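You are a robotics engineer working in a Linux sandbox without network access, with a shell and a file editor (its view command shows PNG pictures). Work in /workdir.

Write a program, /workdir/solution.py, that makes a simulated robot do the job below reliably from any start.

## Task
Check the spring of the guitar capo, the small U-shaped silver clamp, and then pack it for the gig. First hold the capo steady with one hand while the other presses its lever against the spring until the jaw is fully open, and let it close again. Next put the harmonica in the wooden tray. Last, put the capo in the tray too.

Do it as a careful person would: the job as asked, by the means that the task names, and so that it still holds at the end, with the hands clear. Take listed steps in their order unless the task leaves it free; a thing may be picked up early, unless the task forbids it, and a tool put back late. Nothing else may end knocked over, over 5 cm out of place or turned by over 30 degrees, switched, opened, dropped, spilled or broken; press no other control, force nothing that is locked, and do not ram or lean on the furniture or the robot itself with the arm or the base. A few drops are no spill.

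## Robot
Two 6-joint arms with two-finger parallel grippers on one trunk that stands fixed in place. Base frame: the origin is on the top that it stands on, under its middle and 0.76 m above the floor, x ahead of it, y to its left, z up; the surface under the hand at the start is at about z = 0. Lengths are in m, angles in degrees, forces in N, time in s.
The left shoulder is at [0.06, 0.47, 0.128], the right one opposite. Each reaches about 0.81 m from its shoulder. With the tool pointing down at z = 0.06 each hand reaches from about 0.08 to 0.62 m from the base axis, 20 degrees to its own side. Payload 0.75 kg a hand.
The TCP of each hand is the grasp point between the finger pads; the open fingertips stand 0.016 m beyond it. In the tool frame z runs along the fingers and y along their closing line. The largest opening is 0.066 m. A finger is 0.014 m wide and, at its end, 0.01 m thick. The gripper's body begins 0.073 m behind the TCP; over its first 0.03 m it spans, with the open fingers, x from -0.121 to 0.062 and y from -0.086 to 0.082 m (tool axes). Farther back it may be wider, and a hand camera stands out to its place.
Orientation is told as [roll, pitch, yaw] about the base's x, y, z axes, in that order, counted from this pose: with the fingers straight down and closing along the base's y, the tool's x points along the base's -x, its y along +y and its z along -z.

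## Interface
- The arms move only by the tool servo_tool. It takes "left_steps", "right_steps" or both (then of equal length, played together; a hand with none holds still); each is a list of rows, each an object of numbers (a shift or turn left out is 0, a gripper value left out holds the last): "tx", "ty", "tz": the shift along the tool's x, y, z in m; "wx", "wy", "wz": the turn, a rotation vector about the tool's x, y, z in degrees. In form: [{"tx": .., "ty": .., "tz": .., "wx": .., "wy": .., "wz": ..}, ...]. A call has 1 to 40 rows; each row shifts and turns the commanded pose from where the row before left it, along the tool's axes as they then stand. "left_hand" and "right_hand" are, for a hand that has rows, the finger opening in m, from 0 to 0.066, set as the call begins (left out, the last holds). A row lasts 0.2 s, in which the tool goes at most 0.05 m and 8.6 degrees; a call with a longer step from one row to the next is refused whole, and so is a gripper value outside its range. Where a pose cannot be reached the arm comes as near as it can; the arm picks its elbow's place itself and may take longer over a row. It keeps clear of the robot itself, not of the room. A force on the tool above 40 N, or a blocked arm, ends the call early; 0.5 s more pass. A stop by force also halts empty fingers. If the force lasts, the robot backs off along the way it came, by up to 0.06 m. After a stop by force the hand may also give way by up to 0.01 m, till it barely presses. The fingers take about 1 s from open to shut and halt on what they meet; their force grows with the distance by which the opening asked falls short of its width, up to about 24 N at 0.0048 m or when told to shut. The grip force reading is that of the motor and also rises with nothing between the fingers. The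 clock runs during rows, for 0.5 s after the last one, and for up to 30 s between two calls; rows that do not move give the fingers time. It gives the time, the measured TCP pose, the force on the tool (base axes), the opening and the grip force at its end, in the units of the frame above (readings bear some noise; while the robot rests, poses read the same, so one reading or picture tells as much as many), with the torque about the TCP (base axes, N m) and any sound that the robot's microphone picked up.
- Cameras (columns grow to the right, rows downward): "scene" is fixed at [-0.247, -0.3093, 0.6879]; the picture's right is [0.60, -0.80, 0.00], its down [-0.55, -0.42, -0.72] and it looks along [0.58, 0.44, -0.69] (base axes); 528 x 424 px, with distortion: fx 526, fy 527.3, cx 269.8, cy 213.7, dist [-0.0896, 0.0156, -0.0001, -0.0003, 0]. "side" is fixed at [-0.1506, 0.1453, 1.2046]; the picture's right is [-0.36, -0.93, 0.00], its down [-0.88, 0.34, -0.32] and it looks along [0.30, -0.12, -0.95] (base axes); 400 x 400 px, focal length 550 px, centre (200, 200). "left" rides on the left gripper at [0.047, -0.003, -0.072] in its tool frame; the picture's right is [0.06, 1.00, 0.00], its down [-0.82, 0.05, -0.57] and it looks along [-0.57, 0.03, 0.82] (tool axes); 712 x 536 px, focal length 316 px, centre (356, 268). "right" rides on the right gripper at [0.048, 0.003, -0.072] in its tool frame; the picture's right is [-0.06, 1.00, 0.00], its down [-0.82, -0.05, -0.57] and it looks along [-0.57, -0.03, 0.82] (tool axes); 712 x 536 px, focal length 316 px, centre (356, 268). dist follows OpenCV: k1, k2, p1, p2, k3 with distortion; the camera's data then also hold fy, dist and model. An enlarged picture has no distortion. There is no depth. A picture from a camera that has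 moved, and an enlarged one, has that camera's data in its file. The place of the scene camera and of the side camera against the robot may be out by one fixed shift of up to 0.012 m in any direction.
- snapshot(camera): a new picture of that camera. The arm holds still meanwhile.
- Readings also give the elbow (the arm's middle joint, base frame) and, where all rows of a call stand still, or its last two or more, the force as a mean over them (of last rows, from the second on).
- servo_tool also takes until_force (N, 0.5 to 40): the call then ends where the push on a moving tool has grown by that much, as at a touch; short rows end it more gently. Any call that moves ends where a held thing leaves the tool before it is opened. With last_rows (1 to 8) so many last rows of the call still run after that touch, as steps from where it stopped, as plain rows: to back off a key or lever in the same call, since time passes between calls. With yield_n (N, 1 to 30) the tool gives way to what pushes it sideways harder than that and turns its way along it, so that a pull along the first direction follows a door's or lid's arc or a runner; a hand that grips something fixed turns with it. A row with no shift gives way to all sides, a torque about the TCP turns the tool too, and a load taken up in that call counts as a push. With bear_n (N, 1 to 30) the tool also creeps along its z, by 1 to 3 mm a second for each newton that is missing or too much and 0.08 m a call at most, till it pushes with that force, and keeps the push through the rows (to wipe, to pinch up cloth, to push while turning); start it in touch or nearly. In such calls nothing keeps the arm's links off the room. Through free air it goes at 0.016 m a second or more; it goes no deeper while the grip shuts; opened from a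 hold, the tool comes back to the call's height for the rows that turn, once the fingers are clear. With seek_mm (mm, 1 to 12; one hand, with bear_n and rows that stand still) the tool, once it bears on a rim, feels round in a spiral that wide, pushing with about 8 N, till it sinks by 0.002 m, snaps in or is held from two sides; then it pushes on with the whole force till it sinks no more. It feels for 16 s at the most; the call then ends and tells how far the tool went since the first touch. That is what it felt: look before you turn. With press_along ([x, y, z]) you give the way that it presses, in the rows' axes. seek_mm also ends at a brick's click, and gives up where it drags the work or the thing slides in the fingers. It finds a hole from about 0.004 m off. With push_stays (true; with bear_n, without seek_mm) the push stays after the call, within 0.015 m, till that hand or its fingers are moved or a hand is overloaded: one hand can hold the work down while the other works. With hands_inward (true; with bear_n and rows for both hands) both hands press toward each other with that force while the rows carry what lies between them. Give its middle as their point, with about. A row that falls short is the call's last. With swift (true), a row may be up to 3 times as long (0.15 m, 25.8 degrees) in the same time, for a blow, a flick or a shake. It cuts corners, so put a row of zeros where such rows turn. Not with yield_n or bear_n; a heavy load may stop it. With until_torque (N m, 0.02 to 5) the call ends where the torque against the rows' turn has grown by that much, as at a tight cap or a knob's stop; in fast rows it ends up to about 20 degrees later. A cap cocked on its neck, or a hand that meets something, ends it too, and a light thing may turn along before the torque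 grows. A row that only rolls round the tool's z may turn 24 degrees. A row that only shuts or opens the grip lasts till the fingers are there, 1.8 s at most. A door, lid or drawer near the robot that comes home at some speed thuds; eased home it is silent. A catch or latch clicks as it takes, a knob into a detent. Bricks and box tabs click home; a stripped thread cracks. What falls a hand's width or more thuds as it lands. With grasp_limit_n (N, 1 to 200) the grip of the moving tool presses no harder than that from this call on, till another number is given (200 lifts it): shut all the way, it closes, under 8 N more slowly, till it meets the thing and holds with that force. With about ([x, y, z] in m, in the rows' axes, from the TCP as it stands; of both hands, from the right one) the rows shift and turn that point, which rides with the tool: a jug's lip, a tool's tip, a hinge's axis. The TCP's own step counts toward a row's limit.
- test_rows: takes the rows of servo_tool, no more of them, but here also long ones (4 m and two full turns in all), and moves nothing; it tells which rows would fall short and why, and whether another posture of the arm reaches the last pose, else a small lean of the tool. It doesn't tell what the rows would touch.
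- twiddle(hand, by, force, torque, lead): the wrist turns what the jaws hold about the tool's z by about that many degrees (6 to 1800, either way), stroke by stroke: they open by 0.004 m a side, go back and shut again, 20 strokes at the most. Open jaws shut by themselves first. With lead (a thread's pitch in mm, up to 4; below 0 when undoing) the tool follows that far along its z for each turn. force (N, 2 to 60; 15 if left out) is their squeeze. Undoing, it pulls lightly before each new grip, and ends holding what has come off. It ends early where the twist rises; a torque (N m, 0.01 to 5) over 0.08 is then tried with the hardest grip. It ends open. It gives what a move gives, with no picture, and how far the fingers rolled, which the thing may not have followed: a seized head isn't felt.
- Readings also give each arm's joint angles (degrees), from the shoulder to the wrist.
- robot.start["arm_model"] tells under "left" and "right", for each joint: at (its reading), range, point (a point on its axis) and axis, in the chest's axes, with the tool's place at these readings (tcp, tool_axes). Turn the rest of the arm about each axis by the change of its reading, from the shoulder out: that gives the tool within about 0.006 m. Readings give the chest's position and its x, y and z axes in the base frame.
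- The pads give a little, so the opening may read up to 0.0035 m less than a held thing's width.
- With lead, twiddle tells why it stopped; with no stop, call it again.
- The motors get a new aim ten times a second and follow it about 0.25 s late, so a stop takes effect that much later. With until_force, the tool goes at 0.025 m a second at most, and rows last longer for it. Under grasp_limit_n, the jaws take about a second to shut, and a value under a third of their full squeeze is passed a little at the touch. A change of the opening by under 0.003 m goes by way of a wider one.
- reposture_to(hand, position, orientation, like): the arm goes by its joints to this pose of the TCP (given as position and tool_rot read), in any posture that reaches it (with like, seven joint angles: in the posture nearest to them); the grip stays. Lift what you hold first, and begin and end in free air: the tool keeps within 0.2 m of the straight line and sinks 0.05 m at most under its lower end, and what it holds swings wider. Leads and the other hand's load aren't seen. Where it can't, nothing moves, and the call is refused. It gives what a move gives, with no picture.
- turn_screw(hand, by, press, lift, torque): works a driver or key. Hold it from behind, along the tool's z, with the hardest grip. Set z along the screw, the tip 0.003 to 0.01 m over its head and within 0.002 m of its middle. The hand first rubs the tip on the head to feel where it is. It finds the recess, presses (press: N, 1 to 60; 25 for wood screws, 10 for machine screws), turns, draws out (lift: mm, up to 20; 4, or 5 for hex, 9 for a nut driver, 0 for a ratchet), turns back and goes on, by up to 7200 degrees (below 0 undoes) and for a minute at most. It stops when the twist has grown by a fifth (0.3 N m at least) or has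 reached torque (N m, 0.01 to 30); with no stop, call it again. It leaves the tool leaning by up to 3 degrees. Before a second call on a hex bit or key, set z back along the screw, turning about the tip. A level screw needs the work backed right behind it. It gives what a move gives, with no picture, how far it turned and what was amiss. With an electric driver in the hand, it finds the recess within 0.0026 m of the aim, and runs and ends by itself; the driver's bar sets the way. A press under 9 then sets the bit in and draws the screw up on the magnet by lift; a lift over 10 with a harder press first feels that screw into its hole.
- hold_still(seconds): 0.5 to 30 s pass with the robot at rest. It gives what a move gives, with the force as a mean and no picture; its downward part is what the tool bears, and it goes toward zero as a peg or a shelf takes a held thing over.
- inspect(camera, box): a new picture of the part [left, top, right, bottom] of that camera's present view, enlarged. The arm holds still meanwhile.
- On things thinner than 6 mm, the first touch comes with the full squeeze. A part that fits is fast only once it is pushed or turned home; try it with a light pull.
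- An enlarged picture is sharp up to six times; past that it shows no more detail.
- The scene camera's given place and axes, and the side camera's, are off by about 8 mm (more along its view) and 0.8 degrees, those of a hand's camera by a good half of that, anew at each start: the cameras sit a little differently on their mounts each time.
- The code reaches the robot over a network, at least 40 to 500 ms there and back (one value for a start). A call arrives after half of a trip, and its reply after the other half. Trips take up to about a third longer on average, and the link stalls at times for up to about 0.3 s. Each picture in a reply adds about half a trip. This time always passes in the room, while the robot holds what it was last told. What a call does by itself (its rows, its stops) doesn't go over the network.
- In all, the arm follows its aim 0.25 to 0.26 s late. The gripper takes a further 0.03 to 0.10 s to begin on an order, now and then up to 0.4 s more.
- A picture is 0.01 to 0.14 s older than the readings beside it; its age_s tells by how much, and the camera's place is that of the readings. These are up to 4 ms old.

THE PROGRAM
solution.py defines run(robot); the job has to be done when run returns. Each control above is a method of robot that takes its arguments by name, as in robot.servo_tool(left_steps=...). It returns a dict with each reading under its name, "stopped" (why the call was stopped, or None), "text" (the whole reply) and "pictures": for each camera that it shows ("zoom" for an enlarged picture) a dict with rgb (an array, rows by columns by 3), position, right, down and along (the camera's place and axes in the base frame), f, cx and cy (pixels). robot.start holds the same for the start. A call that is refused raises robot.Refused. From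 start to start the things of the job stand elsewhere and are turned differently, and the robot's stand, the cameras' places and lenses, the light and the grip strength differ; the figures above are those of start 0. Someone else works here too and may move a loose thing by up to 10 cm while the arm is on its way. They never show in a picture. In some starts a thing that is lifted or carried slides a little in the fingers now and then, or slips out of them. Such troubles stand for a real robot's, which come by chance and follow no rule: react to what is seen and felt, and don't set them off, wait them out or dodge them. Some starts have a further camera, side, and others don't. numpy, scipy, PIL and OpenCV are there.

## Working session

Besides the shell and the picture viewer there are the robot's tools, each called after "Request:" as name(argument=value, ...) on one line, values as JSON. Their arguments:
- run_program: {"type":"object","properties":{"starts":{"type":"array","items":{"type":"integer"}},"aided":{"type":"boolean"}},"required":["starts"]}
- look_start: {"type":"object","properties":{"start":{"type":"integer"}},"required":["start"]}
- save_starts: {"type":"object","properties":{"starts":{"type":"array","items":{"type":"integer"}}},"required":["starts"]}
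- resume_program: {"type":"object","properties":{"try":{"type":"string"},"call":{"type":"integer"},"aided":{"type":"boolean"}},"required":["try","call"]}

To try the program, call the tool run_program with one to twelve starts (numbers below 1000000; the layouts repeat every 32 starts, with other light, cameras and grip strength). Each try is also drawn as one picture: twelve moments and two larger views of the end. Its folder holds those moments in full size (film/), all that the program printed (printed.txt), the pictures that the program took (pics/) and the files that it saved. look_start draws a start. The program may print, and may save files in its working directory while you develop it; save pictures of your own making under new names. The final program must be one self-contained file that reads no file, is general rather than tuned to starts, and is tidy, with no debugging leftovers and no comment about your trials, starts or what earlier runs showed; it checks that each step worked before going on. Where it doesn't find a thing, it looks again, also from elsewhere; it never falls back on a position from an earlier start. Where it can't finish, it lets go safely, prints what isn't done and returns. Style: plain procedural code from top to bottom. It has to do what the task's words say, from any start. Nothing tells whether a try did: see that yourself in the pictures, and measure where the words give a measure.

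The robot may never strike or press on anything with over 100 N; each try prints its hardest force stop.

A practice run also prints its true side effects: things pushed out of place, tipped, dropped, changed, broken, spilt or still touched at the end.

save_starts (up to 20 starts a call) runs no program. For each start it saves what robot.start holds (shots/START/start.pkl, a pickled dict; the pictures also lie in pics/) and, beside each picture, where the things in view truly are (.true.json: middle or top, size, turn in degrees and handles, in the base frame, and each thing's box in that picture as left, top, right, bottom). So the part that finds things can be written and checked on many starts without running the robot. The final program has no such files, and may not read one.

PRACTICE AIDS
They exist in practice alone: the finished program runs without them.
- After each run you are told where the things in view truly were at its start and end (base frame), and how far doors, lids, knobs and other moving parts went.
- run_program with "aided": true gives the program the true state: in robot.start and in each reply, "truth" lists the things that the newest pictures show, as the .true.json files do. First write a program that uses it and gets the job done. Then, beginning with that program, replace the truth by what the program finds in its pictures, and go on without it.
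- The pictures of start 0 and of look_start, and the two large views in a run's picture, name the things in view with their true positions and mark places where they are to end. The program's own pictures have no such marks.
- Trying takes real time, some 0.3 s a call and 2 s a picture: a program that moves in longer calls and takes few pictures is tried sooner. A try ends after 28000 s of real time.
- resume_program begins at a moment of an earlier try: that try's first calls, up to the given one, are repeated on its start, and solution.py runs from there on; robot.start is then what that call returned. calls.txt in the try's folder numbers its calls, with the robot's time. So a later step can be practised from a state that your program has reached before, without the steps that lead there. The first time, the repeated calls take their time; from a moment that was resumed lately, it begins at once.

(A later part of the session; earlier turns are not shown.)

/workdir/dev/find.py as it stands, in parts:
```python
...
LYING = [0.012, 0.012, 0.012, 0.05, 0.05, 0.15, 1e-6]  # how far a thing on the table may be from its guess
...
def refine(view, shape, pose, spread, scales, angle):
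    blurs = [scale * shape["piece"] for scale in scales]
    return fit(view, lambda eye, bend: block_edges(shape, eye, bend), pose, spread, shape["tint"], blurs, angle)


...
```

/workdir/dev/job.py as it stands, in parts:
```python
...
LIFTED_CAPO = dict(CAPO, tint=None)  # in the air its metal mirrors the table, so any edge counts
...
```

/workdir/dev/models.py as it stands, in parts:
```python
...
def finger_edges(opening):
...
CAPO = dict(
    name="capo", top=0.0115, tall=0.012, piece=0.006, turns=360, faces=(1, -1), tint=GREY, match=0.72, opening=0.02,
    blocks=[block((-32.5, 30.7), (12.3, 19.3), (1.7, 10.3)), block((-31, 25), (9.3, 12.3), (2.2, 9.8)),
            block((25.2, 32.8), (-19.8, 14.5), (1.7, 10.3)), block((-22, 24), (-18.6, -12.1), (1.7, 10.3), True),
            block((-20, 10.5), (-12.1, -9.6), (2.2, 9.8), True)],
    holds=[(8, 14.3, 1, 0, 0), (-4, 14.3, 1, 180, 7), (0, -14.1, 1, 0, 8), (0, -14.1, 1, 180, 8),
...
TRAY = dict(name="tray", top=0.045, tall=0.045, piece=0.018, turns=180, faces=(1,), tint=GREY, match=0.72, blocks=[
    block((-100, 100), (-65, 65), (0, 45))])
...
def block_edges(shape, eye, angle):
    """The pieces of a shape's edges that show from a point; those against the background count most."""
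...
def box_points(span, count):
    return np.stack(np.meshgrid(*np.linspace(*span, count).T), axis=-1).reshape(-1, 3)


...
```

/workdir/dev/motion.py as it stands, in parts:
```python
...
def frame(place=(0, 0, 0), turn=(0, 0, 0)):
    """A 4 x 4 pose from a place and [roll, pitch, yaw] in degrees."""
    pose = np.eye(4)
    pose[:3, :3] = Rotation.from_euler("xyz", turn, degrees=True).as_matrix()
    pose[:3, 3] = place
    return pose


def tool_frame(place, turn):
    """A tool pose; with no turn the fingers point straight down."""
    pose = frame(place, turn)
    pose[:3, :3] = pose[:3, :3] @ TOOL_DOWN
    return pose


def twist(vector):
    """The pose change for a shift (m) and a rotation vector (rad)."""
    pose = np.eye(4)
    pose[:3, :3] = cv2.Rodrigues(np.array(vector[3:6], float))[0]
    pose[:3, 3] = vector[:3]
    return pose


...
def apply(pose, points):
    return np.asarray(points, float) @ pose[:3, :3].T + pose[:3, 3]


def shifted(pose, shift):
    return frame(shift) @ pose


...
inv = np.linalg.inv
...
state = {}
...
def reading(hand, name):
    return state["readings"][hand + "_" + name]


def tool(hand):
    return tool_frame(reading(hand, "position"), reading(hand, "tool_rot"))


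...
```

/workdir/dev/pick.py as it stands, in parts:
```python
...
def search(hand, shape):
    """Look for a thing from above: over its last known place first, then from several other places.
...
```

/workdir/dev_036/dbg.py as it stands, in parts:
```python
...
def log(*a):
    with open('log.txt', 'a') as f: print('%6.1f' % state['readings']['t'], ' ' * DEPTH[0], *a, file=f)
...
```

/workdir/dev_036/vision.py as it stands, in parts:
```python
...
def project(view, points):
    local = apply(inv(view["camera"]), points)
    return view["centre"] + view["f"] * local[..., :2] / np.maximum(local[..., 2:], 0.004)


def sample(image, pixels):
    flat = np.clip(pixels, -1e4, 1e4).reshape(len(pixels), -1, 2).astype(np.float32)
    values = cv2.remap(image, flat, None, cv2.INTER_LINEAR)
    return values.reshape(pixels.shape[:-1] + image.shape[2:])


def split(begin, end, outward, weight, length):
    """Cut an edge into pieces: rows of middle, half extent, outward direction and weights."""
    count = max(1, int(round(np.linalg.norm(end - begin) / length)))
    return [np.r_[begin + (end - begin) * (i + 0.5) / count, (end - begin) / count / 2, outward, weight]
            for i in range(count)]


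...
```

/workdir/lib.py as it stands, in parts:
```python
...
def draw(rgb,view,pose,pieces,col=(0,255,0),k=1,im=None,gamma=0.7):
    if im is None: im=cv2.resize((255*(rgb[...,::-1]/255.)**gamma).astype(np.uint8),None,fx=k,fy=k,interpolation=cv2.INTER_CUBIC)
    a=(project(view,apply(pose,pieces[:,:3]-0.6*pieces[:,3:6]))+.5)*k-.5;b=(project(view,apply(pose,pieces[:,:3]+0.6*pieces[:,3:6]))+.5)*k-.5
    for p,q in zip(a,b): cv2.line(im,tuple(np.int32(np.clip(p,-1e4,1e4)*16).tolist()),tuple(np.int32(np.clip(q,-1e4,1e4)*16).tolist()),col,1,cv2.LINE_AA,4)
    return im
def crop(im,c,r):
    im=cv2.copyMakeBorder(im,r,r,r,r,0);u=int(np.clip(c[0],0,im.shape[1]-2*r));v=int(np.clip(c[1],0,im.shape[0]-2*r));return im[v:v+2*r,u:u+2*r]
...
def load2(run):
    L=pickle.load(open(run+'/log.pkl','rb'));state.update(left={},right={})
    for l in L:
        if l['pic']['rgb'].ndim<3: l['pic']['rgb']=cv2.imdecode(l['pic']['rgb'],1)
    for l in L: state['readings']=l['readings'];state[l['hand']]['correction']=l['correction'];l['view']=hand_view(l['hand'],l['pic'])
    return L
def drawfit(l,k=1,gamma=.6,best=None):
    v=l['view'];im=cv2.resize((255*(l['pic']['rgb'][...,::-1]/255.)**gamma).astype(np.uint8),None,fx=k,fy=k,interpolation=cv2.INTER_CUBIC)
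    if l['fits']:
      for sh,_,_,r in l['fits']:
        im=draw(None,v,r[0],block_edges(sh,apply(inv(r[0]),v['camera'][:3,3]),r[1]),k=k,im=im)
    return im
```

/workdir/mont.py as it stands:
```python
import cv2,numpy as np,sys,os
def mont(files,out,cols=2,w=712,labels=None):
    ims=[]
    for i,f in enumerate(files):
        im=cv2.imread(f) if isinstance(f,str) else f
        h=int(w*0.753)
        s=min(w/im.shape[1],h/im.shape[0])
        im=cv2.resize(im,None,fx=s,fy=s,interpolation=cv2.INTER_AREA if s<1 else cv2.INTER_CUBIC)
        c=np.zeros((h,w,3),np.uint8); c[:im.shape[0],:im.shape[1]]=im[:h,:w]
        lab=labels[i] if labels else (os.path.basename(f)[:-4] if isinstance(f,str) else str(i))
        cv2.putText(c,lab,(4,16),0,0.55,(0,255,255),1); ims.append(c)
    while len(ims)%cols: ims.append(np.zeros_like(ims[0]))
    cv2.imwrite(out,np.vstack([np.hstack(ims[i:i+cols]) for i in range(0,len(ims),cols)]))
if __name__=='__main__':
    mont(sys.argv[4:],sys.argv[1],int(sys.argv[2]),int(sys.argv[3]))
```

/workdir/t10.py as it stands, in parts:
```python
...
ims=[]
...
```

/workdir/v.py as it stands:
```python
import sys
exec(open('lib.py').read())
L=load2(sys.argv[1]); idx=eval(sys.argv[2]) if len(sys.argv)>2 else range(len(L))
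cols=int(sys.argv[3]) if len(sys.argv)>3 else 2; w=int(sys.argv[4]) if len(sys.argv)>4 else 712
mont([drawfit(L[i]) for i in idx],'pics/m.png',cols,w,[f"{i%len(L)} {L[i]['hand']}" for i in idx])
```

```bash
cd /workdir && rm -rf dev_037 && cp -r dev dev_037 && python rep.py 037 | cut -c1-260; sed -n '/> pack left/,$p' runs/037_start27/log.txt | grep -v "FIT.*capo\|FIT.*harmonica" | cut -c1-190 | sed -n '14,90p'
```

```text
runs/037_start6 | t 258.3 search 4 downF 0 enter 1 enterF 0 trayF 0 setdown 2 seenF 0 jaw ['25.4', '0.28']
   m t:.01 .62 .88 c:.62 .78 .83 h:.76 .84 .84 | in tray (-27.4 -6.4 40.0) (71.3 -0.5 88.3)
   press first 4.2 max 18.6/26.6 last 4.5/8.0  held x/z/tilt 16/21/-7 17/20/-10 17/20/-11 18/20/-15 -4/24/-2 -5/25/-2 19/23/-17
runs/037_start12 | t 273.3 search 4 downF 0 enter 1 enterF 0 trayF 0 setdown 2 seenF 0 jaw ['26.8', '0.51']
   m t:.90 .91 .91 c:.52 .85 .85 h:.51 .71 .73 | in tray (-31.3 -0.1 40.9) (48.6 -5.3 130.0)
   press first 3.8 max 18.4/26.6 last 4.9/8.0  held x/z/tilt 11/18/-1 12/18/-2 12/19/-6 14/18/-7 -2/25/0 -2/25/1 13/22/-11
runs/037_start20 | t 258.5 search 5 downF 1 enter 1 enterF 0 trayF 0 setdown 2 seenF 0 jaw ['25.4', '0.22']
   m t:.90 .90 .90 c:.15 .62 .80 h:.74 .82 .85 | in tray (-33.8 -0.5 39.6) (48.6 -6.1 129.1)
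   press first 3.6 max 19.4/26.6 last 0.2/8.0  held x/z/tilt 14/18/-3 14/17/-4 14/18/-2 14/18/-2 -3/25/-1 -2/27/-0 14/18/-2
runs/037_start27 | t 242.2 search 5 downF 0 enter 1 enterF 0 trayF 1 setdown 2 seenF 0 jaw ['25.6', '1.34']
   m t:.45 .90 .90 c:.72 .77 .77 h:.76 .78 .80 | in tray (-23.0 -7.1 40.3) (72.6 9.8 90.9)
   press first 4.3 max 20.9/29.9 last 4.6/8.0  held x/z/tilt 12/17/-0 12/17/-0 13/19/4 12/17/-2 -5/26/2 -5/27/1 12/17/-2
runs/037_start31 | t 277.2 search 5 downF 0 enter 1 enterF 0 trayF 0 setdown 2 seenF 0 jaw ['25.6', '1.89']
   m t:.60 .89 .90 c:.80 .86 .86 h:.63 .68 .72 | in tray (-28.9 1.2 40.9) (49.4 -2.4 127.3)
   press first 3.7 max 19.4/29.9 last 3.8/8.0  held x/z/tilt 14/18/-4 14/18/-6 14/18/-5 14/18/-5 -5/24/-0 -2/26/2 -2/30/-0 14/22/-7
    166.9 STOPPED stopped in row 7 (left hand): the held thing left the tool; the commanded pose is now the measur
runs/037_start38 | t 700.5 search 9 downF 5 enter 4 enterF 0 trayF 0 setdown 2 seenF 0 jaw ['0.25', '-0.0', '0.50', '25.2', '0.77']
   m t:.01 .54 .60 c:.41 .42 .42 h:.75 .82 .87 | in tray (-26.8 -0.1 40.3) (60.9 -7.9 121.2)
   press first 2.9 max 18.3/29.9 last 3.1/8.0  held x/z/tilt 16/20/-9 16/20/-12 17/21/-11 17/22/-11 17/22/-11 17/22/-11 17/21/-11 17/22/-11 17/22/-11 17/21/-11 17/22/-11 17/21/-11 17/21/-11 4/24/-0 4/24/-0 17/21/-12
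 146.1     move left [264 168  42] err [-0.3 -0.8 -2.4] 0.3 F [ 0 -2  5] open 0.0418 R 
 147.5     move left [264 168  42] err [-0.1  0.4  2.4] 0.3 F [ 4 -8 -4] open 0.0418 R 
 149.7     move left [263 168  24] err [-0.2  2.  -2.2] 0.5 F [1 0 5] open 0.0418 R 
 151.1     move left [263 168  24] err [-0.7 -2.1  1.3] 0.4 F [ 3 -2 -6] open 0.0418 R 
 151.1    < come_down True
 153.3    fingers left 0.0000 0.0272 32.7
 155.5    move left [262 165  56] err [-0.1  0.5  2. ] 0.1 F [ 2 -1 -8] open 0.0272 R 
 155.5    > measure_held left
 155.5    < measure_held True held (-5.3 -0.0 26.4 | 180.0 1.8 0.7)
 155.5   < pick_up True
 155.5   > put_in_tray left ..
 157.5    move left [262 166  95] err [-1.4 -0.3 -0.9] 0.2 F [ 0  0 -8] open 0.0272 R 
 157.5    > tray_is_there left (-32.0 1.0 6.0 | 0.0 0.0 -139.0)
 165.6     move left [195 -41  92] err [ 1.7 -0.2 -3.9] 0.8 F [-4 20 -4] open 0.0272 R 
 165.6     FIT 20 tray (228.6 -20.0 2.1 | 0.6 -1.4 -3.9) jaw -0.0 m 1.00 s 0.33 TRUE [0.22, -0.02, 0.023] 0.0 -0.0
 165.6     FIT 20 tray (228.7 -20.3 3.1 | 0.2 -0.7 -3.8) jaw 0.0 m 1.00 s 0.36 TRUE [0.22, -0.02, 0.023] 0.0 -0.0
 165.6    < tray_is_there True
 167.9    move left [201 -14  93] err [ 0.9  0.  -1.5] 0.3 F [  6 -20   0] open 0.0272 R 
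 167.9    > measure_held left
 167.9    < measure_held True held (-4.9 -1.2 27.4 | -179.5 1.0 0.1)
 167.9    > set_down left (196.8 -16.8 7.0 | 0.0 0.0 -142.8)
 170.3     move left [200 -13  43] err [-0.3 -0.   3.4] 0.5 F [ 1 -3  4] open 0.0272 R 
 171.7     move left [200 -13  43] err [-1.4 -0.4 -2.5] 0.5 F [-6 14 -1] open 0.0272 R 
 173.2     move left [200 -13  43] err [ 1.2 -1.7  0.5] 0.3 F [  2 -10  -5] open 0.0272 R 
 177.3     TOUCH left [201.2 -14.5  43.9] [ 2.2 -6.5 -9.1] [-2.  1.  7.] 0.0273 None
 179.6     fingers left 0.0363 0.0359 0.0
 181.8     move left [204 -19 120] err [ 1.2 -0.  -1.5] 0.6 F [ 0  1 -8] open 0.0359 R 
 181.8    < set_down True
 181.8   < put_in_tray True
 181.8   > seen_in_tray left harmonica
 188.9    fingers left 0.0660 0.0663 0.1
 188.9    move left [229  10 210] err [0.9 1.4 1.4] 0.5 F [-2  3 -7] open 0.0663 R 
 188.9    FIT 22 tray (231.0 -13.9 -2.2 | -0.6 1.8 176.6) jaw -0.0 m 0.91 s 0.86 TRUE [0.22, -0.02, 0.023] 0.0 -0.0
 188.9   < seen_in_tray (-23.0 -7.1 6.0 | 0.0 0.0 40.3)
 188.9  < pack (-23.0 -7.1 6.0 | 0.0 0.0 40.3)
 194.7  move left [300 320 220] err [-2.2  0.5  1.4] 0.8 F [ 9 -6  5] open 0.0663 R 
 194.7  > pack right capo ..
 194.7   > pick_up right capo
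 194.7   < pick_up True
 194.7   > put_in_tray right ..
 196.4    move right [ 431 -164   95] err [-1.3 -0.6 -1.9] 0.3 F [ 0  1 -9] open 0.0091 R 
 196.4    > capo_place
 196.4    < capo_place (64.0 4.0 6.0 | 0.0 0.0 90.4)
 196.4    > tray_is_there right (64.0 4.0 6.0 | 0.0 0.0 90.4)
 201.7     move right [273 -36  83] err [ 1.2 -0.9  1.9] 0.5 F [ -8 -17  -4] open 0.0091 R 
 201.7     FIT 23 tray (232.2 -18.0 -2.0 | -0.5 -0.1 -178.0) jaw -0.0 m 0.96 s 0.17 TRUE [0.22, -0.02, 0.023] 0.0 -0.0
 201.7     FIT 23 tray (225.0 -18.5 -2.2 | 0.0 0.1 1.9) jaw 0.0 m 1.00 s 0.14 TRUE [0.22, -0.02, 0.023] 0.0 -0.0
 201.7    < tray_is_there False
 201.7    > search right tray
 203.8     move right [275 -37 120] err [-0.4  1.2 -3.3] 0.5 F [ 0  0 -9] open 0.0091 R 
 206.2     move right [225 -45 250] err [-2.1 -0.8  1.7] 0.5 F [ 1  2 -6] open 0.0091 R 
 206.2     FIT 24 tray (235.8 -16.9 -0.7 | 0.2 -0.1 0.7) jaw -0.0 m 0.90 s 0.44 TRUE [0.22, -0.02, 0.023] 0.0 -0.0
 206.2    < search (235.4 -17.9 0.0 | 0.0 0.0 0.7)
 206.2    > capo_place
 206.2    < capo_place (64.0 4.0 6.0 | 0.0 0.0 90.4)
 206.2    > tray_is_there right (64.0 4.0 6.0 | 0.0 0.0 90.4)
 210.9     move right [285 -35  83] err [-0.8  0.7  3.1] 0.3 F [-1  0  4] open 0.0091 R 
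 210.9     FIT 25 tray (280.5 -17.4 -0.2 | 0.1 -0.1 -178.0) jaw 0.0 m 0.45 s 0.31 TRUE [0.22, -0.02, 0.023] 0.0 -0.0
 210.9     FIT 25 tray (235.6 -18.7 -2.4 | 0.2 0.2 1.9) jaw -0.0 m 0.92 s 0.17 TRUE [0.22, -0.02, 0.023] 0.0 -0.0
 210.9    < tray_is_there True
 213.2    move right [285  -2  82] err [ 1.1  0.1 -1.1] 0.2 F [ -9 -20  -2] open 0.0091 R 
 213.2    > measure_held right
 213.2    < measure_held True held (11.6 14.2 17.4 | 178.4 -1.5 179.1)
 213.2    > set_down right (300.1 -13.3 4.9 | 0.0 0.0 92.3)
 215.7     move right [285  -2  31] err [0.3 3.5 8.3] 1.0 F [ 0  2 12] open 0.0128 R 
 217.1     move right [285  -2  31] err [-1.8  2.9  4.6] 0.6 F [-6 -7 12] open 0.0129 R 
 218.5     move right [285  -2  31] err [ -1.8  -3.6 -10.5] 1.1 F [-4 -4  5] open 0.0128 R 
 219.9     move right [285  -2  31] err [ 0.  -1.6 -5.6] 0.7 F [ 0  0 -7] open 0.0128 R 
 221.4     move right [285  -2  31] err [ 0.9  0.2 -2.5] 0.4 F [11 19 -3] open 0.0128 R 
 225.6     TOUCH right [286.4  -2.2  28.8] [ 2.5  5.9 -8.6] [ 3.  6. 10.] 0.0128 None
 227.8     fingers right 0.0218 0.0219 0.0
 230.2     move right [290   5 120] err [ -0.6  -1.1 -26.3] 2.7 F [ 1  0 -9] open 0.0219 R 
 230.2    < set_down True
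 230.2   < put_in_tray True
 230.2   > seen_in_tray right capo
 231.8    move right [290   4 120] err [0.1 0.6 1.1] 0.0 F [-1  0 -8] open 0.0219 R 
 234.1    fingers right 0.0660 0.0659 0.0
```

```bash
cd /workdir && python v.py runs/037_start27 "[20,22,23,24,25,26]" 2 600
```

```text
(no output)
```

View /workdir/pics/m.png

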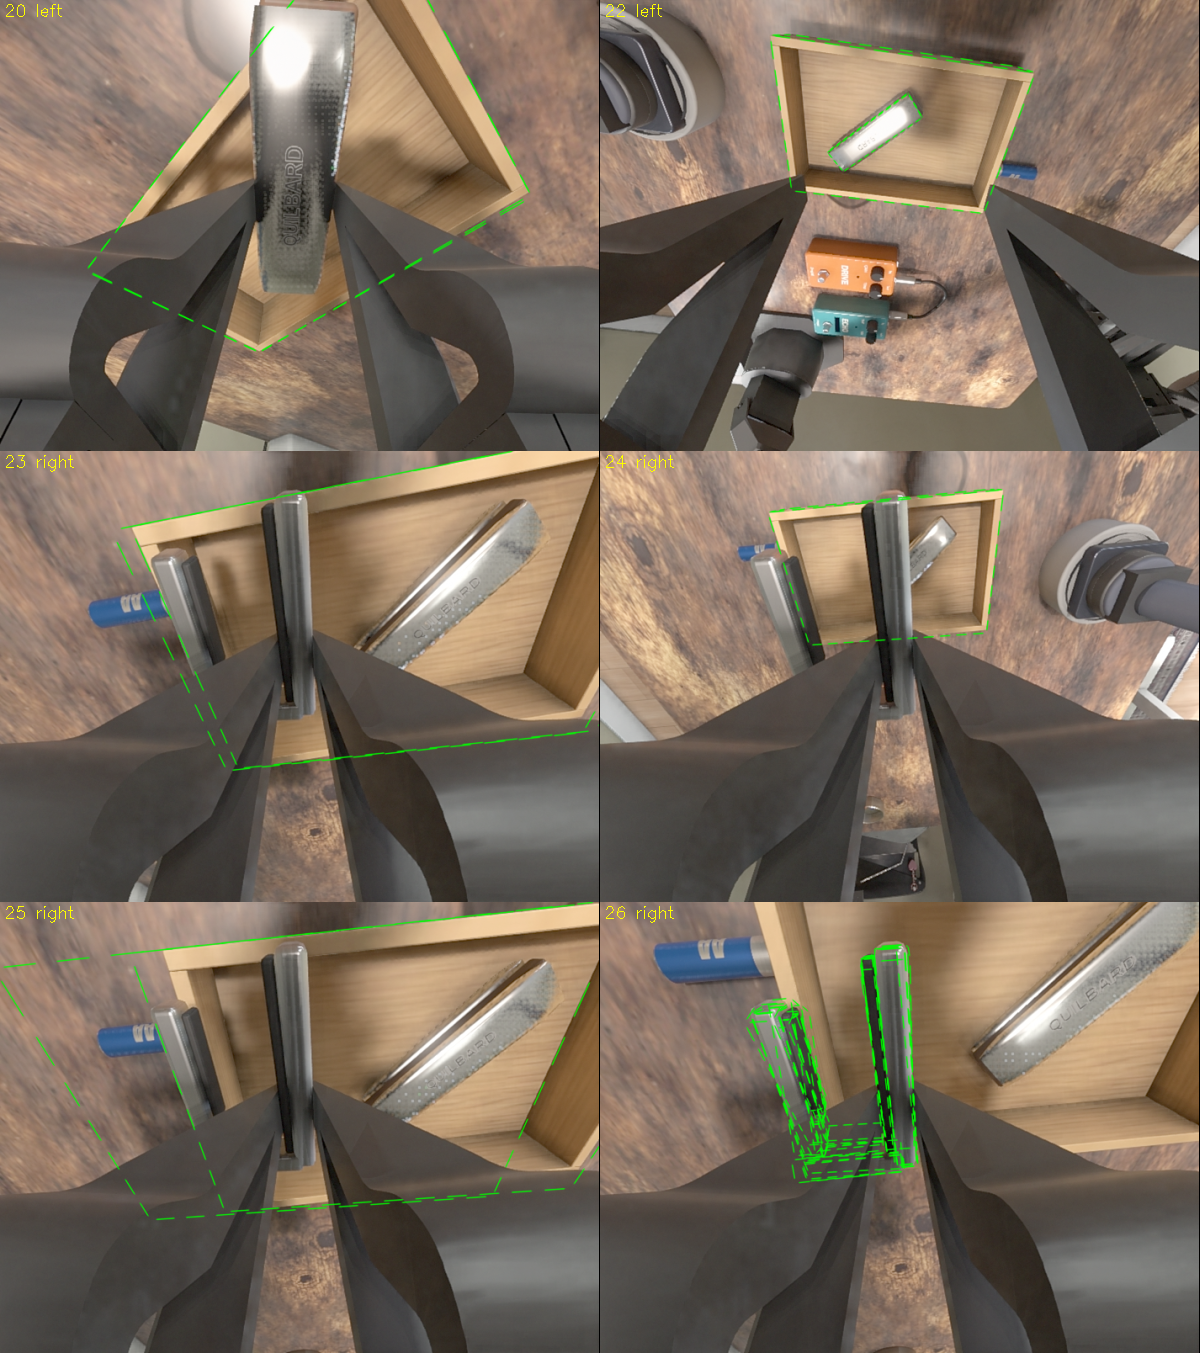

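```bash
cd /workdir && cat > t52.py <<'EOF'
exec(open('lib.py').read())
L=load2('runs/037_start27')
def masked(l):
    v=l['view'];state['readings']=l['readings'];h=l['hand']
    for span,_ in l['thing']['blocks']:
        c=box_points(span+[[-0.003],[0.003]],2)
        cv2.fillConvexPoly(v['clear'],cv2.convexHull(project(v,apply(tool(h)@l['held'],c)).astype(np.int32)),0)
    v['clear']=cv2.erode(v['clear'],np.ones((15,15)),borderValue=0)
    return v,inv(tool(h))@v['camera']
def sigma(v,cam,x,y,z,yaw,target):
    v=dict(v,camera=tool_frame([x,y,z],[0,0,yaw])@cam)
    p=block_edges(TRAY,v['camera'][:3,3],0);p=p[p[:,9]>.5]
    m=project(v,p[:,:3]);ok=sample(v['clear'],m[:,None])[:,0]>.99
    if ok.sum()<2: return 99,0,0
    p=p[ok];m=m[ok];half=project(v,p[:,:3]+p[:,3:6])-m;a=half[:,::-1]*[1,-1];a/=np.linalg.norm(a,axis=1,keepdims=True)
    J=np.array([np.sum((project(v,apply(twist(1e-4*np.eye(6)[k]),p[:,:3]))-m)*a,1)/1e-4 for k in range(6)])
    C=inv(J@J.T/4**2+np.diag(np.array(LYING[:6])**-2.))
    G=np.array([(apply(twist(1e-4*np.eye(6)[k]),target)-target)/1e-4 for k in range(6)])[:,:2]
    return np.sqrt(np.linalg.eigvalsh(G.T@C@G).max())*1e3,ok.mean(),int((np.abs(p[:,6])>.5).sum())
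for i,yaws,t in ((25,(90,110,130),[.055,0,.03]),(20,(41,),[-.032,0,.03])):
    v,cam=masked(L[i])
    for yaw in yaws:
      for z in (0.085,0.11):
        print('yaw',yaw,'z',z,'rows y, cols x',list(range(-60,81,20)))
        for y in range(-40,61,20):
            row=[]
            for x in range(-60,81,20):
                s=[sigma(v,cam,(x+dx)/1e3,(y+dy)/1e3,z,yaw,np.array(t)) for dx in (-15,0,15) for dy in (-15,0,15)]
                row.append('%4.1f/%2.0f'%(max(q[0] for q in s),100*min(q[1] for q in s)))
            print('%4d'%y,*row)
EOF
python t52.py
cat > t53.py <<'EOF'
import re,glob,numpy as np
R=[]
for d in sorted(glob.glob('runs/03[3-9]_*')):
    for l in open(d+'/log.txt'):
        r=re.search(r'move (\w+) \[(.*?)\] err \[(.*?)\] \S+ F \[(.*?)\] open (\S+)',l)
        if r:
            g,e,F=[[float(x) for x in r[k].split()] for k in (2,3,4)]
            if e[2]>3.4 and F[2]>5 and g[2]<100: R.append((e[2],F[2],d[5:],l.split()[0],r[1],g[2],r[5]))
for r in sorted(R): print(*r)
EOF
python t53.py
```

```text
yaw 90 z 0.085 rows y, cols x [-60, -40, -20, 0, 20, 40, 60, 80]
 -40 14.1/14 13.3/17  7.7/21  4.1/24 11.9/10 12.2/ 7 12.2/ 7 99.0/ 0
 -20 10.8/11 10.8/11 10.7/11  6.4/17 10.9/10 12.1/ 6 99.0/ 0 12.1/ 6
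   0 12.9/ 6 12.7/ 8 12.7/ 8 12.7/11 12.4/11 99.0/ 0 99.0/ 0 99.0/ 0
  20 12.6/ 8 12.7/ 8 12.7/11 12.7/11 12.3/ 8 99.0/ 0 99.0/ 0 99.0/ 0
  40 12.5/ 8 12.6/ 8 12.6/ 8 12.5/11 12.3/ 8 99.0/ 0 99.0/ 0 99.0/ 0
  60  7.8/11 12.5/11 12.6/ 8 12.4/14 12.3/ 8 99.0/ 0 99.0/ 0 99.0/ 0
yaw 90 z 0.11 rows y, cols x [-60, -40, -20, 0, 20, 40, 60, 80]
 -40 12.5/17  7.9/21  3.2/31  3.2/28 11.1/14 12.1/ 7 12.1/ 7 99.0/ 0
 -20 10.5/14  7.9/17  3.3/19 12.1/22 13.4/ 8 99.0/ 0 99.0/ 0 99.0/ 0
   0 12.5/11 12.5/11 12.3/17 12.1/22 12.7/11 99.0/ 0 99.0/ 0 99.0/ 0
  20 12.5/ 8 12.5/11 12.4/17 12.2/19 13.5/ 8 99.0/ 0 99.0/ 0 99.0/ 0
  40 12.3/11 12.3/17 12.2/19 12.1/22 13.5/ 8 99.0/ 0 99.0/ 0 99.0/ 0
  60  6.3/17  5.9/19  3.8/25  4.2/25  7.3/17  7.3/17  7.6/14 12.1/11
yaw 110 z 0.085 rows y, cols x [-60, -40, -20, 0, 20, 40, 60, 80]
 -40 13.6/14 14.1/14 14.3/10 10.4/21 13.0/14 12.7/ 7 12.7/ 7 12.4/ 7
 -20 13.5/11 14.1/14 13.3/17  7.1/22  4.3/22 12.1/17 12.1/10 12.1/ 7
   0 12.6/ 8  9.7/11  9.8/11 12.1/11 12.1/11 99.0/ 0 99.0/ 0 99.0/ 0
  20  9.7/11  9.8/11  9.7/11 12.1/11 12.2/ 6 99.0/ 0 99.0/ 0 99.0/ 0
  40  9.1/14  9.4/14  9.5/14  9.7/ 8 12.7/ 6 99.0/ 0 99.0/ 0 99.0/ 0
  60  8.3/14  9.0/14  9.5/14  9.6/11 12.2/ 6 99.0/ 0 99.0/ 0 99.0/ 0
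yaw 110 z 0.11 rows y, cols x [-60, -40, -20, 0, 20, 40, 60, 80]
 -40 11.7/14 14.2/14  8.1/24  5.7/31 12.1/17 12.2/10 12.0/ 7 99.0/ 0
 -20 11.9/14 12.0/17  6.5/28  4.3/34  3.3/24  3.7/19  9.1/17 12.1/ 9
   0  8.5/17  8.4/19  3.9/22  4.9/25 12.7/11 99.0/ 0 99.0/ 0 99.0/ 0
  20  8.7/19  8.6/19  7.9/19  5.3/19 13.8/ 8 14.6/ 6 13.1/ 6 99.0/ 0
  40  7.9/17  8.1/19  8.2/19  5.2/17 14.6/ 6 14.6/ 6 99.0/ 0 99.0/ 0
  60  7.3/17  7.7/17  7.7/19 12.7/11 14.6/ 6 99.0/ 0 99.0/ 0 99.0/ 0
yaw 130 z 0.085 rows y, cols x [-60, -40, -20, 0, 20, 40, 60, 80]
 -40 99.0/ 0 14.0/ 7 14.4/ 7 14.4/ 7 10.4/24 12.6/14 12.7/ 9 12.7/ 9
 -20 14.5/ 7 14.2/10 13.9/ 7 12.0/14 10.1/21 10.0/14 12.1/14 12.6/ 7
   0  9.0/17 12.0/19 12.1/17 12.1/14  3.1/19  5.8/ 8 12.1/ 9 12.1/ 9
  20  9.1/14  9.4/14 12.1/ 8 12.1/ 6  9.3/ 8 99.0/ 0 99.0/ 0 99.0/ 0
  40  9.4/14  9.6/11 12.1/ 8 12.1/ 8 99.0/ 0 99.0/ 0 99.0/ 0 99.0/ 0
  60  8.6/14  9.4/ 8  9.9/ 8 12.1/ 6 99.0/ 0 99.0/ 0 99.0/ 0 99.0/ 0
yaw 130 z 0.11 rows y, cols x [-60, -40, -20, 0, 20, 40, 60, 80]
 -40 12.0/10 12.0/10 12.0/10  9.7/28  9.5/21 12.6/10 12.7/ 7 12.9/ 9
 -20 10.9/17 10.5/17  9.6/17  9.3/28  9.4/17 12.6/ 7 12.1/ 9 12.1/ 9
   0  7.9/19  5.6/22  6.4/22  3.0/28  3.2/22  4.4/22 12.1/17 12.1/18
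  20  7.7/17  7.6/19  6.5/19  4.4/14  6.7/11 12.1/ 6 12.1/ 6 99.0/ 0
  40  7.8/17  8.4/17  8.9/14 12.6/11 12.7/ 8 99.0/ 0 99.0/ 0 99.0/ 0
  60  7.6/17  8.4/17  8.9/14  9.5/11  9.6/ 6 12.7/ 6 99.0/ 0 99.0/ 0
yaw 41 z 0.085 rows y, cols x [-60, -40, -20, 0, 20, 40, 60, 80]
 -40 12.0/30  5.3/38  5.0/31 11.7/17 12.6/10 99.0/ 0 99.0/ 0 99.0/ 0
 -20 12.0/30  5.1/34  3.5/38 10.4/24 12.0/10 12.1/ 7 12.1/ 7 99.0/ 0
   0 12.1/21  2.0/28  1.8/31 12.1/22 12.1/19 12.1/17 12.0/19 10.1/11
  20 12.1/12  3.2/14  4.3/19  7.0/17 12.1/19 12.0/19  7.7/19  8.0/17
  40 99.0/ 0  7.7/ 6 12.1/ 8 12.1/ 8 12.1/ 8  9.2/14  8.5/17  7.7/17
  60 99.0/ 0 99.0/ 0 99.0/ 0 99.0/ 0 99.0/ 0  9.2/ 8  8.5/11  7.8/11
yaw 41 z 0.11 rows y, cols x [-60, -40, -20, 0, 20, 40, 60, 80]
 -40 12.1/27  5.4/34  3.8/33  9.6/17 12.1/ 7 12.1/ 7 12.1/ 7 12.1/ 7
 -20 12.1/24  5.3/31  4.1/33  9.3/24 12.1/10 12.1/10 12.1/14 12.1/10
   0 12.1/21  2.0/25  1.9/33  3.3/28 12.1/22 12.1/22  5.8/19  6.8/17
  20  5.5/21  2.5/28  2.4/31  4.6/31  4.9/28  5.3/28  4.0/28  6.9/22
  40 99.0/ 0 99.0/ 0  7.1/ 8  8.8/11  6.2/19  4.9/22  6.9/19  6.6/14
  60 99.0/ 0 99.0/ 0 99.0/ 0 99.0/ 0 12.7/ 6 12.4/11 12.3/14 12.3/ 8
3.6 7.0 035_start29 77.7 right 17.0 0.0204
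4.6 12.0 037_start27 217.1 right 31.0 0.0129
5.1 6.0 035_start12 292.2 right 36.0 0.0092
5.4 10.0 037_start6 232.6 right 42.0 0.0109
6.8 9.0 036_start6 505.2 right 35.0 0.0086
7.3 10.0 036_start6 440.4 right 11.0 0.0195
7.5 8.0 036_start6 438.8 right 11.0 0.0197
7.8 17.0 036_start6 329.9 right 13.0 0.0206
8.3 12.0 037_start27 215.7 right 31.0 0.0128
9.6 8.0 037_start6 231.1 right 42.0 0.0099
9.8 6.0 035_start28 259.7 right 39.0 0.0088
9.9 17.0 035_start6 325.4 right 31.0 0.0096
14.6 12.0 035_start6 323.6 right 31.0 0.0096
14.6 20.0 037_start38 39.1 right 7.0 0.0209
15.7 18.0 037_start38 175.4 right 6.0 0.021
15.7 21.0 037_start38 104.3 right 6.0 0.0199
15.8 19.0 037_start38 70.0 right 6.0 0.0209
16.0 21.0 037_start38 140.5 right 5.0 0.0211
```

```bash
cd /workdir && cut -c1-175 runs/037_start38/log.txt | awk '$1>15 && $1<75' ; grep -n "come_down\|press_lever\|enter_capo\|face_capo\|jaw_angle\|fingers left" runs/037_start38/log.txt | cut -c1-120 | sed -n '8,90p'
```

```text
  17.6      fingers right 0.0660 0.0662 0.2
  17.6      move right [ 330 -120  230] err [ 0.1 -0.8 -3.2] 0.1 F [-11 -15  -9] open 0.0662 R 
  17.6      FIT 1 capo (416.9 -114.3 3.0 | -1.1 -3.6 -31.0) jaw 0.0 m 0.98 s 1.00 TRUE [0.384, -0.078, 0.006] -34.0 -0.0
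  17.6     < search (407.7 -104.0 0.0 | 0.0 0.0 -31.1)
  17.6     > choose_grip right capo
  17.6      FIT 2 tray (245.5 -14.7 -1.7 | 1.3 0.5 -177.9) jaw -0.0 m 0.60 s 0.45 TRUE [0.22, 0.03, 0.023] 0.0 -0.0
  17.6      FIT 2 tray (225.3 30.0 -0.6 | 0.0 0.0 2.3) jaw -0.0 m 0.01 s 0.40 TRUE [0.22, 0.03, 0.023] 0.0 -0.0
  17.6      FIT 2 capo (418.7 -114.5 0.0 | -1.7 -4.5 -31.5) jaw -0.0 m 0.98 s 1.00 TRUE [0.384, -0.078, 0.006] -34.0 -0.0
  17.6      FIT 2 capo (411.1 -109.9 -0.3 | -0.2 0.0 -29.7) jaw 0.0 m 0.78 s 1.00 TRUE [0.384, -0.078, 0.006] -34.0 -0.0
  17.6     < choose_grip (11.6 14.3 17.5 | 180.0 0.0 180.0)
  17.6     > come_down right capo (11.6 14.3 17.5 | 180.0 0.0 180.0)
  26.6      fingers right 0.0500 0.0502 0.0
  26.6      move right [425 -98 108] err [-4.   0.1  0.5] 0.5 F [-14 -14  -2] open 0.0502 R 
  28.4      move right [425 -98 108] err [ 2.8 -0.5  0. ] 0.4 F [-15 -16  -5] open 0.0502 R 
  28.4      FIT 3 capo (400.7 -100.7 -19.1 | -0.3 -2.8 -31.1) jaw -0.0 m 0.79 s 1.00 TRUE [0.384, -0.078, 0.006] -34.0 -0.0
  28.4      FIT 3 capo (406.8 -104.3 -17.3 | -0.6 -0.4 -31.6) jaw -0.0 m 0.60 s 1.00 TRUE [0.384, -0.078, 0.006] -34.0 -0.0
  32.1      fingers right 0.0200 0.02 0.2
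  32.1      move right [413 -89  54] err [1.9 0.  1.5] 0.1 F [3 3 6] open 0.02 R 
  32.1      FIT 4 capo (397.3 -92.7 -17.6 | -0.9 -3.1 -29.4) jaw -0.0 m 0.77 s 0.93 TRUE [0.384, -0.078, 0.006] -34.0 -0.0
  32.1      FIT 4 capo (397.6 -92.8 -17.6 | -0.4 -0.8 -29.2) jaw 0.0 m 0.76 s 0.92 TRUE [0.384, -0.078, 0.006] -34.0 -0.0
  35.6      move right [413 -83  24] err [-0.2 -0.4  0.2] 0.2 F [-1 -2  4] open 0.02 R 
  35.6      FIT 5 capo (394.6 -87.4 -15.6 | -0.1 -3.0 -27.0) jaw -0.0 m 0.73 s 0.79 TRUE [0.384, -0.078, 0.006] -34.0 -0.0
  35.6      FIT 5 capo (395.0 -87.7 -15.4 | -0.2 -0.5 -26.6) jaw 0.0 m 0.72 s 0.81 TRUE [0.384, -0.078, 0.006] -34.0 -0.0
  39.1      move right [410 -79   7] err [ 3.5  0.6 14.6] 1.4 F [ 0 -2 20] open 0.0209 R 
  40.9      move right [414 -78  36] err [ -3.9   2.7 -10.2] 1.1 F [ 0 -1 -3] open 0.0199 R 
  40.9     < come_down False
  43.2     > search right capo
  45.8      move right [410 -75 120] err [-0.8 -1.  -9.2] 1.0 F [-1 -1 -8] open 0.0199 R 
  48.6      fingers right 0.0660 0.0663 0.0
  48.6      move right [364 -86 230] err [ 0.  -2.9  4.8] 0.9 F [-1 -2 -9] open 0.0663 R 
  48.6      FIT 6 capo (421.2 -109.5 -2.5 | -1.1 -2.3 -31.4) jaw -0.0 m 0.95 s 1.00 TRUE [0.386, -0.073, 0.006] -33.0 -0.0
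  48.6     < search (414.2 -101.1 0.0 | 0.0 0.0 -31.5)
  48.6     > choose_grip right capo
  48.6     < choose_grip (11.6 14.3 17.5 | 180.0 0.0 180.0)
  48.6     > come_down right capo (11.6 14.3 17.5 | 180.0 0.0 180.0)
  55.4      fingers right 0.0500 0.05 0.1
  55.4      move right [431 -95 108] err [ 1.4  1.4 -2.3] 1.0 F [-13 -12  -2] open 0.05 R 
  55.4      FIT 7 capo (402.5 -94.6 -20.2 | -1.6 -2.6 -29.8) jaw -0.0 m 0.76 s 1.00 TRUE [0.386, -0.073, 0.006] -33.0 -0.0
  55.4      FIT 7 capo (416.3 -102.3 -16.4 | 0.1 -0.4 -29.9) jaw 0.0 m 0.47 s 1.00 TRUE [0.386, -0.073, 0.006] -33.0 -0.0
  59.1      fingers right 0.0200 0.0202 0.0
  59.1      move right [416 -81  53] err [ 0.9  0.7 -0. ] 0.5 F [5 4 5] open 0.0202 R 
  59.1      FIT 8 capo (397.1 -84.0 -11.3 | 0.2 -2.6 -28.6) jaw -0.0 m 0.75 s 0.90 TRUE [0.386, -0.073, 0.006] -33.0 -0.0
  59.1      FIT 8 capo (400.2 -86.8 -17.6 | -0.1 -0.2 -27.6) jaw 0.0 m 0.76 s 0.88 TRUE [0.386, -0.073, 0.006] -33.0 -0.0
  62.6      move right [415 -77  24] err [-2.7 -0.   0.6] 0.2 F [3 1 5] open 0.0202 R 
  64.4      move right [415 -77  24] err [1.2 1.1 1.1] 0.2 F [-15 -16  -2] open 0.0202 R 
  66.1      move right [415 -77  24] err [-0.1 -0.1 -0.5] 0.1 F [ 9 11 -2] open 0.0202 R 
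  66.1      FIT 9 capo (397.6 -83.1 -18.0 | -2.1 -1.8 -27.1) jaw -0.0 m 0.82 s 0.78 TRUE [0.386, -0.073, 0.006] -33.0 -0.0
  66.1      FIT 9 capo (397.2 -82.6 -17.4 | -0.3 -0.9 -27.4) jaw -0.0 m 0.81 s 0.79 TRUE [0.386, -0.073, 0.006] -33.0 -0.0
  70.0      move right [412 -73   6] err [ 4.2 -1.9 15.8] 0.9 F [-3 -6 19] open 0.0209 R 
  71.6      move right [417 -75  37] err [ -2.7   1.7 -13.1] 0.5 F [-4 -4 -6] open 0.0201 R 
  71.6     < come_down False
  74.0     > search right capo
98: 113.9     > come_down right capo (11.6 14.3 17.5 | 180.0 0.0 180.0)
117: 142.3     < come_down False
126: 150.4     > come_down right capo (11.6 14.3 17.5 | 180.0 0.0 180.0)
144: 177.1     < come_down False
153: 185.1     > come_down right capo (11.6 14.3 17.5 | 180.0 0.0 180.0)
170: 209.9     < come_down True
198: 226.1   > face_capo (-24.9 -0.8 -2.7 | 0.0 30.0 0.0)
204: 248.3    fingers left 0.0000 0.0001 21.4
218: 254.3   < face_capo (428.6 -67.4 155.9 | -9.1 63.0 -104.5)
219: 254.3   > enter_capo (430.8 -54.0 177.0 | -128.9 84.7 134.6) [ 0.     -0.0009  0.0009  0.    ] 0.0022
236: 284.5   < enter_capo False
238: 287.3   > jaw_angle
240: 287.3   < jaw_angle 0.2509
261: 298.4   > face_capo (-22.9 -0.8 -2.7 | 0.0 30.0 0.0)
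262: 301.1    fingers left 0.0660 0.066 0.1
267: 315.0    fingers left 0.0000 0.0001 21.3
281: 320.6   < face_capo (427.5 -67.1 152.0 | -8.2 60.7 -102.5)
282: 320.6   > enter_capo (429.2 -53.7 170.6 | -102.9 85.9 161.8) [ 0.0018 -0.0018  0.0009 -0.0009] 0.0025
309: 369.9   < enter_capo False
311: 372.7   > jaw_angle
313: 372.7   < jaw_angle -0.0933
334: 384.1   > face_capo (-24.9 -0.8 -2.7 | 0.0 30.0 0.0)
335: 386.7    fingers left 0.0660 0.066 0.1
341: 402.4    fingers left 0.0000 0.0 19.7
357: 411.6   < face_capo (429.2 -67.7 153.5 | -8.4 60.4 -103.2)
358: 411.6   > enter_capo (431.4 -53.4 173.9 | -99.3 85.8 164.8) [ 0.      0.0027 -0.0027  0.    ] 0.0028
387: 464.3   < enter_capo False
389: 467.1   > jaw_angle
391: 467.1   < jaw_angle 0.5007
412: 478.6   > face_capo (-20.9 -0.8 -2.7 | 0.0 30.0 0.0)
413: 481.2    fingers left 0.0660 0.0664 0.1
419: 497.1    fingers left 0.0000 0.0 20.1
433: 502.8   < face_capo (430.7 -58.2 153.9 | -11.3 63.5 -102.8)
434: 502.8   > enter_capo (432.0 -46.7 171.5 | -128.5 83.6 138.6) [-0.0009  0.0009  0.      0.0018] 0.0031
458: 546.3   < enter_capo True
459: 546.3   > press_lever
460: 548.2    fingers left 0.0080 0.0029 0.0
461: 550.1    fingers left 0.0140 0.0078 0.0
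462: 552.0    fingers left 0.0200 0.0127 0.0
463: 553.9    fingers left 0.0233 0.0152 0.0
464: 556.0    fingers left 0.0266 0.018 0.0
466: 558.0    fingers left 0.0299 0.0183 0.0
467: 558.0    > jaw_angle
469: 558.0    < jaw_angle 25.2065
470: 560.8    fingers left 0.0183 0.0119 0.0
471: 562.8    fingers left 0.0149 0.0087 0.0
472: 564.8    fingers left 0.0114 0.0062 0.0
473: 566.8    fingers left 0.0080 0.0031 0.0
474: 569.4    fingers left 0.0000 0.0001 20.9
475: 569.4   < press_lever True
480: 575.1   > jaw_angle
482: 575.1   < jaw_angle 0.7787
487: 591.5   fingers left 0.0660 0.0655 0.1
499: 597.9    > come_down left harmonica (3.6 0.0 24.5 | 180.0 0.0 180.0)
500: 603.3     fingers left 0.0500 0.0497 0.1
507: 609.1     fingers left 0.0420 0.0417 0.1
512: 612.2    < come_down True
513: 615.0    fingers left 0.0000 0.027 27.2
543: 645.0     fingers left 0.0359 0.036 0.0
548: 655.2    fingers left 0.0660 0.0658 0.2
```

```bash
cd /workdir && tail -1 runs/037_start38/log.txt; ls -la runs/037_start38/log.pkl; cat > v2.py <<'EOF'
import sys
exec(open('lib.py').read())
L=load2(sys.argv[1]); ims=[]; idx=eval(sys.argv[2]); r=int(sys.argv[3]) if len(sys.argv)>3 else 150
for i in idx:
    l=L[i];state['readings']=l['readings'];v=l['view'];k=2
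    im=drawfit(dict(l,fits=l['fits'][-1:]),k=k)
    im=draw(None,v,tool(l['hand']),finger_edges(reading(l['hand'],'opening')),(0,0,255),k=k,im=im)
    c=project(v,l['fits'][-1][3][0][:3,3]) if l['fits'] else np.array([356,200])
    ims.append(crop(im,c*k,r*k))
mont(ims,'pics/m.png',2,600,[str(i) for i in idx])
EOF
python v2.py runs/037_start38 "[3,4,5,9]" 170
```

```text
 700.5  END real 830 s cal 0.9781003612299474 0.9885053470119505
-rw-r--r-- 1 agent agent 32926177 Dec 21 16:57 runs/037_start38/log.pkl
```

View /workdir/pics/m.png

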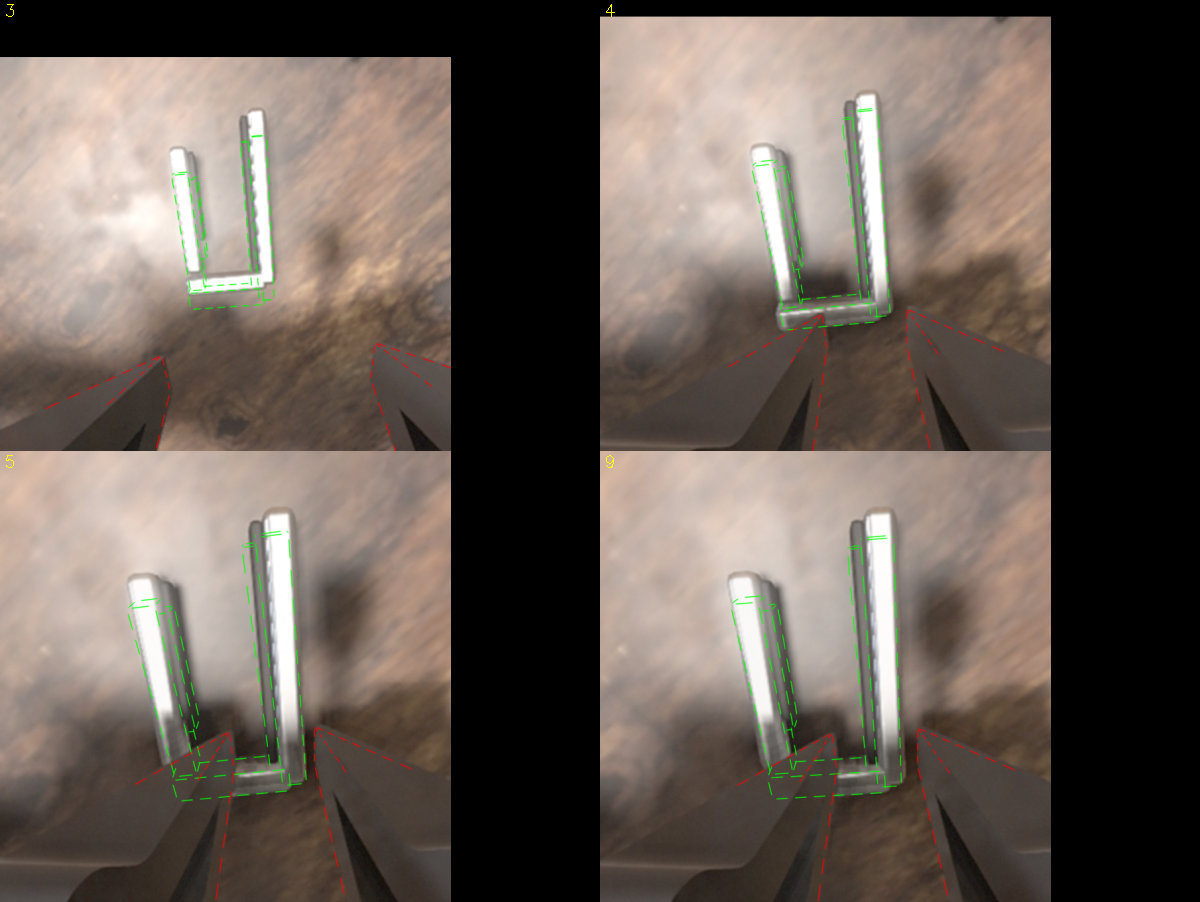

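```bash
cd /workdir && cat > t54.py <<'EOF'
exec(open('lib.py').read())
import sys
L=load2('runs/037_start38')
ims=[]
for i in (3,4,5,9):
    l=L[i];v=l['view'];p0=l['fits'][-1][3][0];state['readings']=l['readings']
    for sh in (CAPO,LIFTED_CAPO):
        R=[]
        for dx in (0,-.005,-.01):
            for dz in (0,.008,.016):
                ray=p0[:3,3]-v['camera'][:3,3]
                g=shifted(p0@frame([dx,0,0]),ray/ray[2]*dz)
                r=refine(v,sh,g,np.multiply(LYING,.5),(0.2,0.1,0.06),0);R.append(r)
        R.sort(key=lambda r:-r[2])
        print(i,sh['tint'] is None,*['%.2f(%.0f %.0f)'%(r[2],(inv(p0)@r[0])[0,3]*1e3,r[0][2,3]*1e3) for r in R])
        r=R[0];im=drawfit(dict(l,fits=[(sh,0,0,r)]),k=2);ims.append(crop(im,project(v,r[0][:3,3])*2,300))
mont(ims,'pics/m.png',4,400,[str(i) for i in range(8)])
EOF
python t54.py
```

```text
3 False 0.80(-7 -18) 0.80(-7 -18) 0.80(-7 -18) 0.80(-8 -17) 0.79(-8 -17) 0.79(-7 -19) 0.79(-7 -18) 0.79(-8 -17) 0.79(-7 -20)
3 True 0.93(-8 -18) 0.93(-8 -18) 0.92(-8 -19) 0.92(-8 -19) 0.92(-8 -19) 0.92(-8 -19) 0.92(-8 -19) 0.72(1 -20) 0.72(2 -18)
4 False 0.79(0 -19) 0.79(-0 -17) 0.79(-0 -18) 0.78(1 -19) 0.77(-3 -13) 0.77(0 -18) 0.66(-11 -19) 0.65(-11 -19) 0.64(-11 -20)
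4 True 0.94(-3 -20) 0.89(-1 -16) 0.88(-1 -17) 0.88(-1 -17) 0.88(-1 -17) 0.88(0 -19) 0.84(-8 -19) 0.83(-8 -18) 0.83(-7 -19)
5 False 0.72(-4 -10) 0.72(-0 -15) 0.72(-1 -15) 0.72(-1 -15) 0.71(-1 -15) 0.70(-2 -14) 0.69(-2 -13) 0.67(-10 -17) 0.60(-13 -17)
5 True 0.93(-4 -18) 0.93(-5 -17) 0.93(-5 -17) 0.90(-4 -18) 0.89(-1 -16) 0.87(2 -17) 0.77(-9 -17) 0.77(-10 -17) 0.62(-10 -2)
9 False 0.81(0 -18) 0.81(0 -18) 0.81(0 -18) 0.81(0 -18) 0.81(0 -18) 0.81(0 -18) 0.80(-0 -17) 0.68(-11 -18) 0.56(-9 -5)
9 True 0.93(-4 -19) 0.92(-4 -19) 0.92(-5 -18) 0.92(-4 -19) 0.91(-4 -17) 0.88(-4 -16) 0.88(2 -18) 0.77(-10 -19) 0.69(-17 -19)
```

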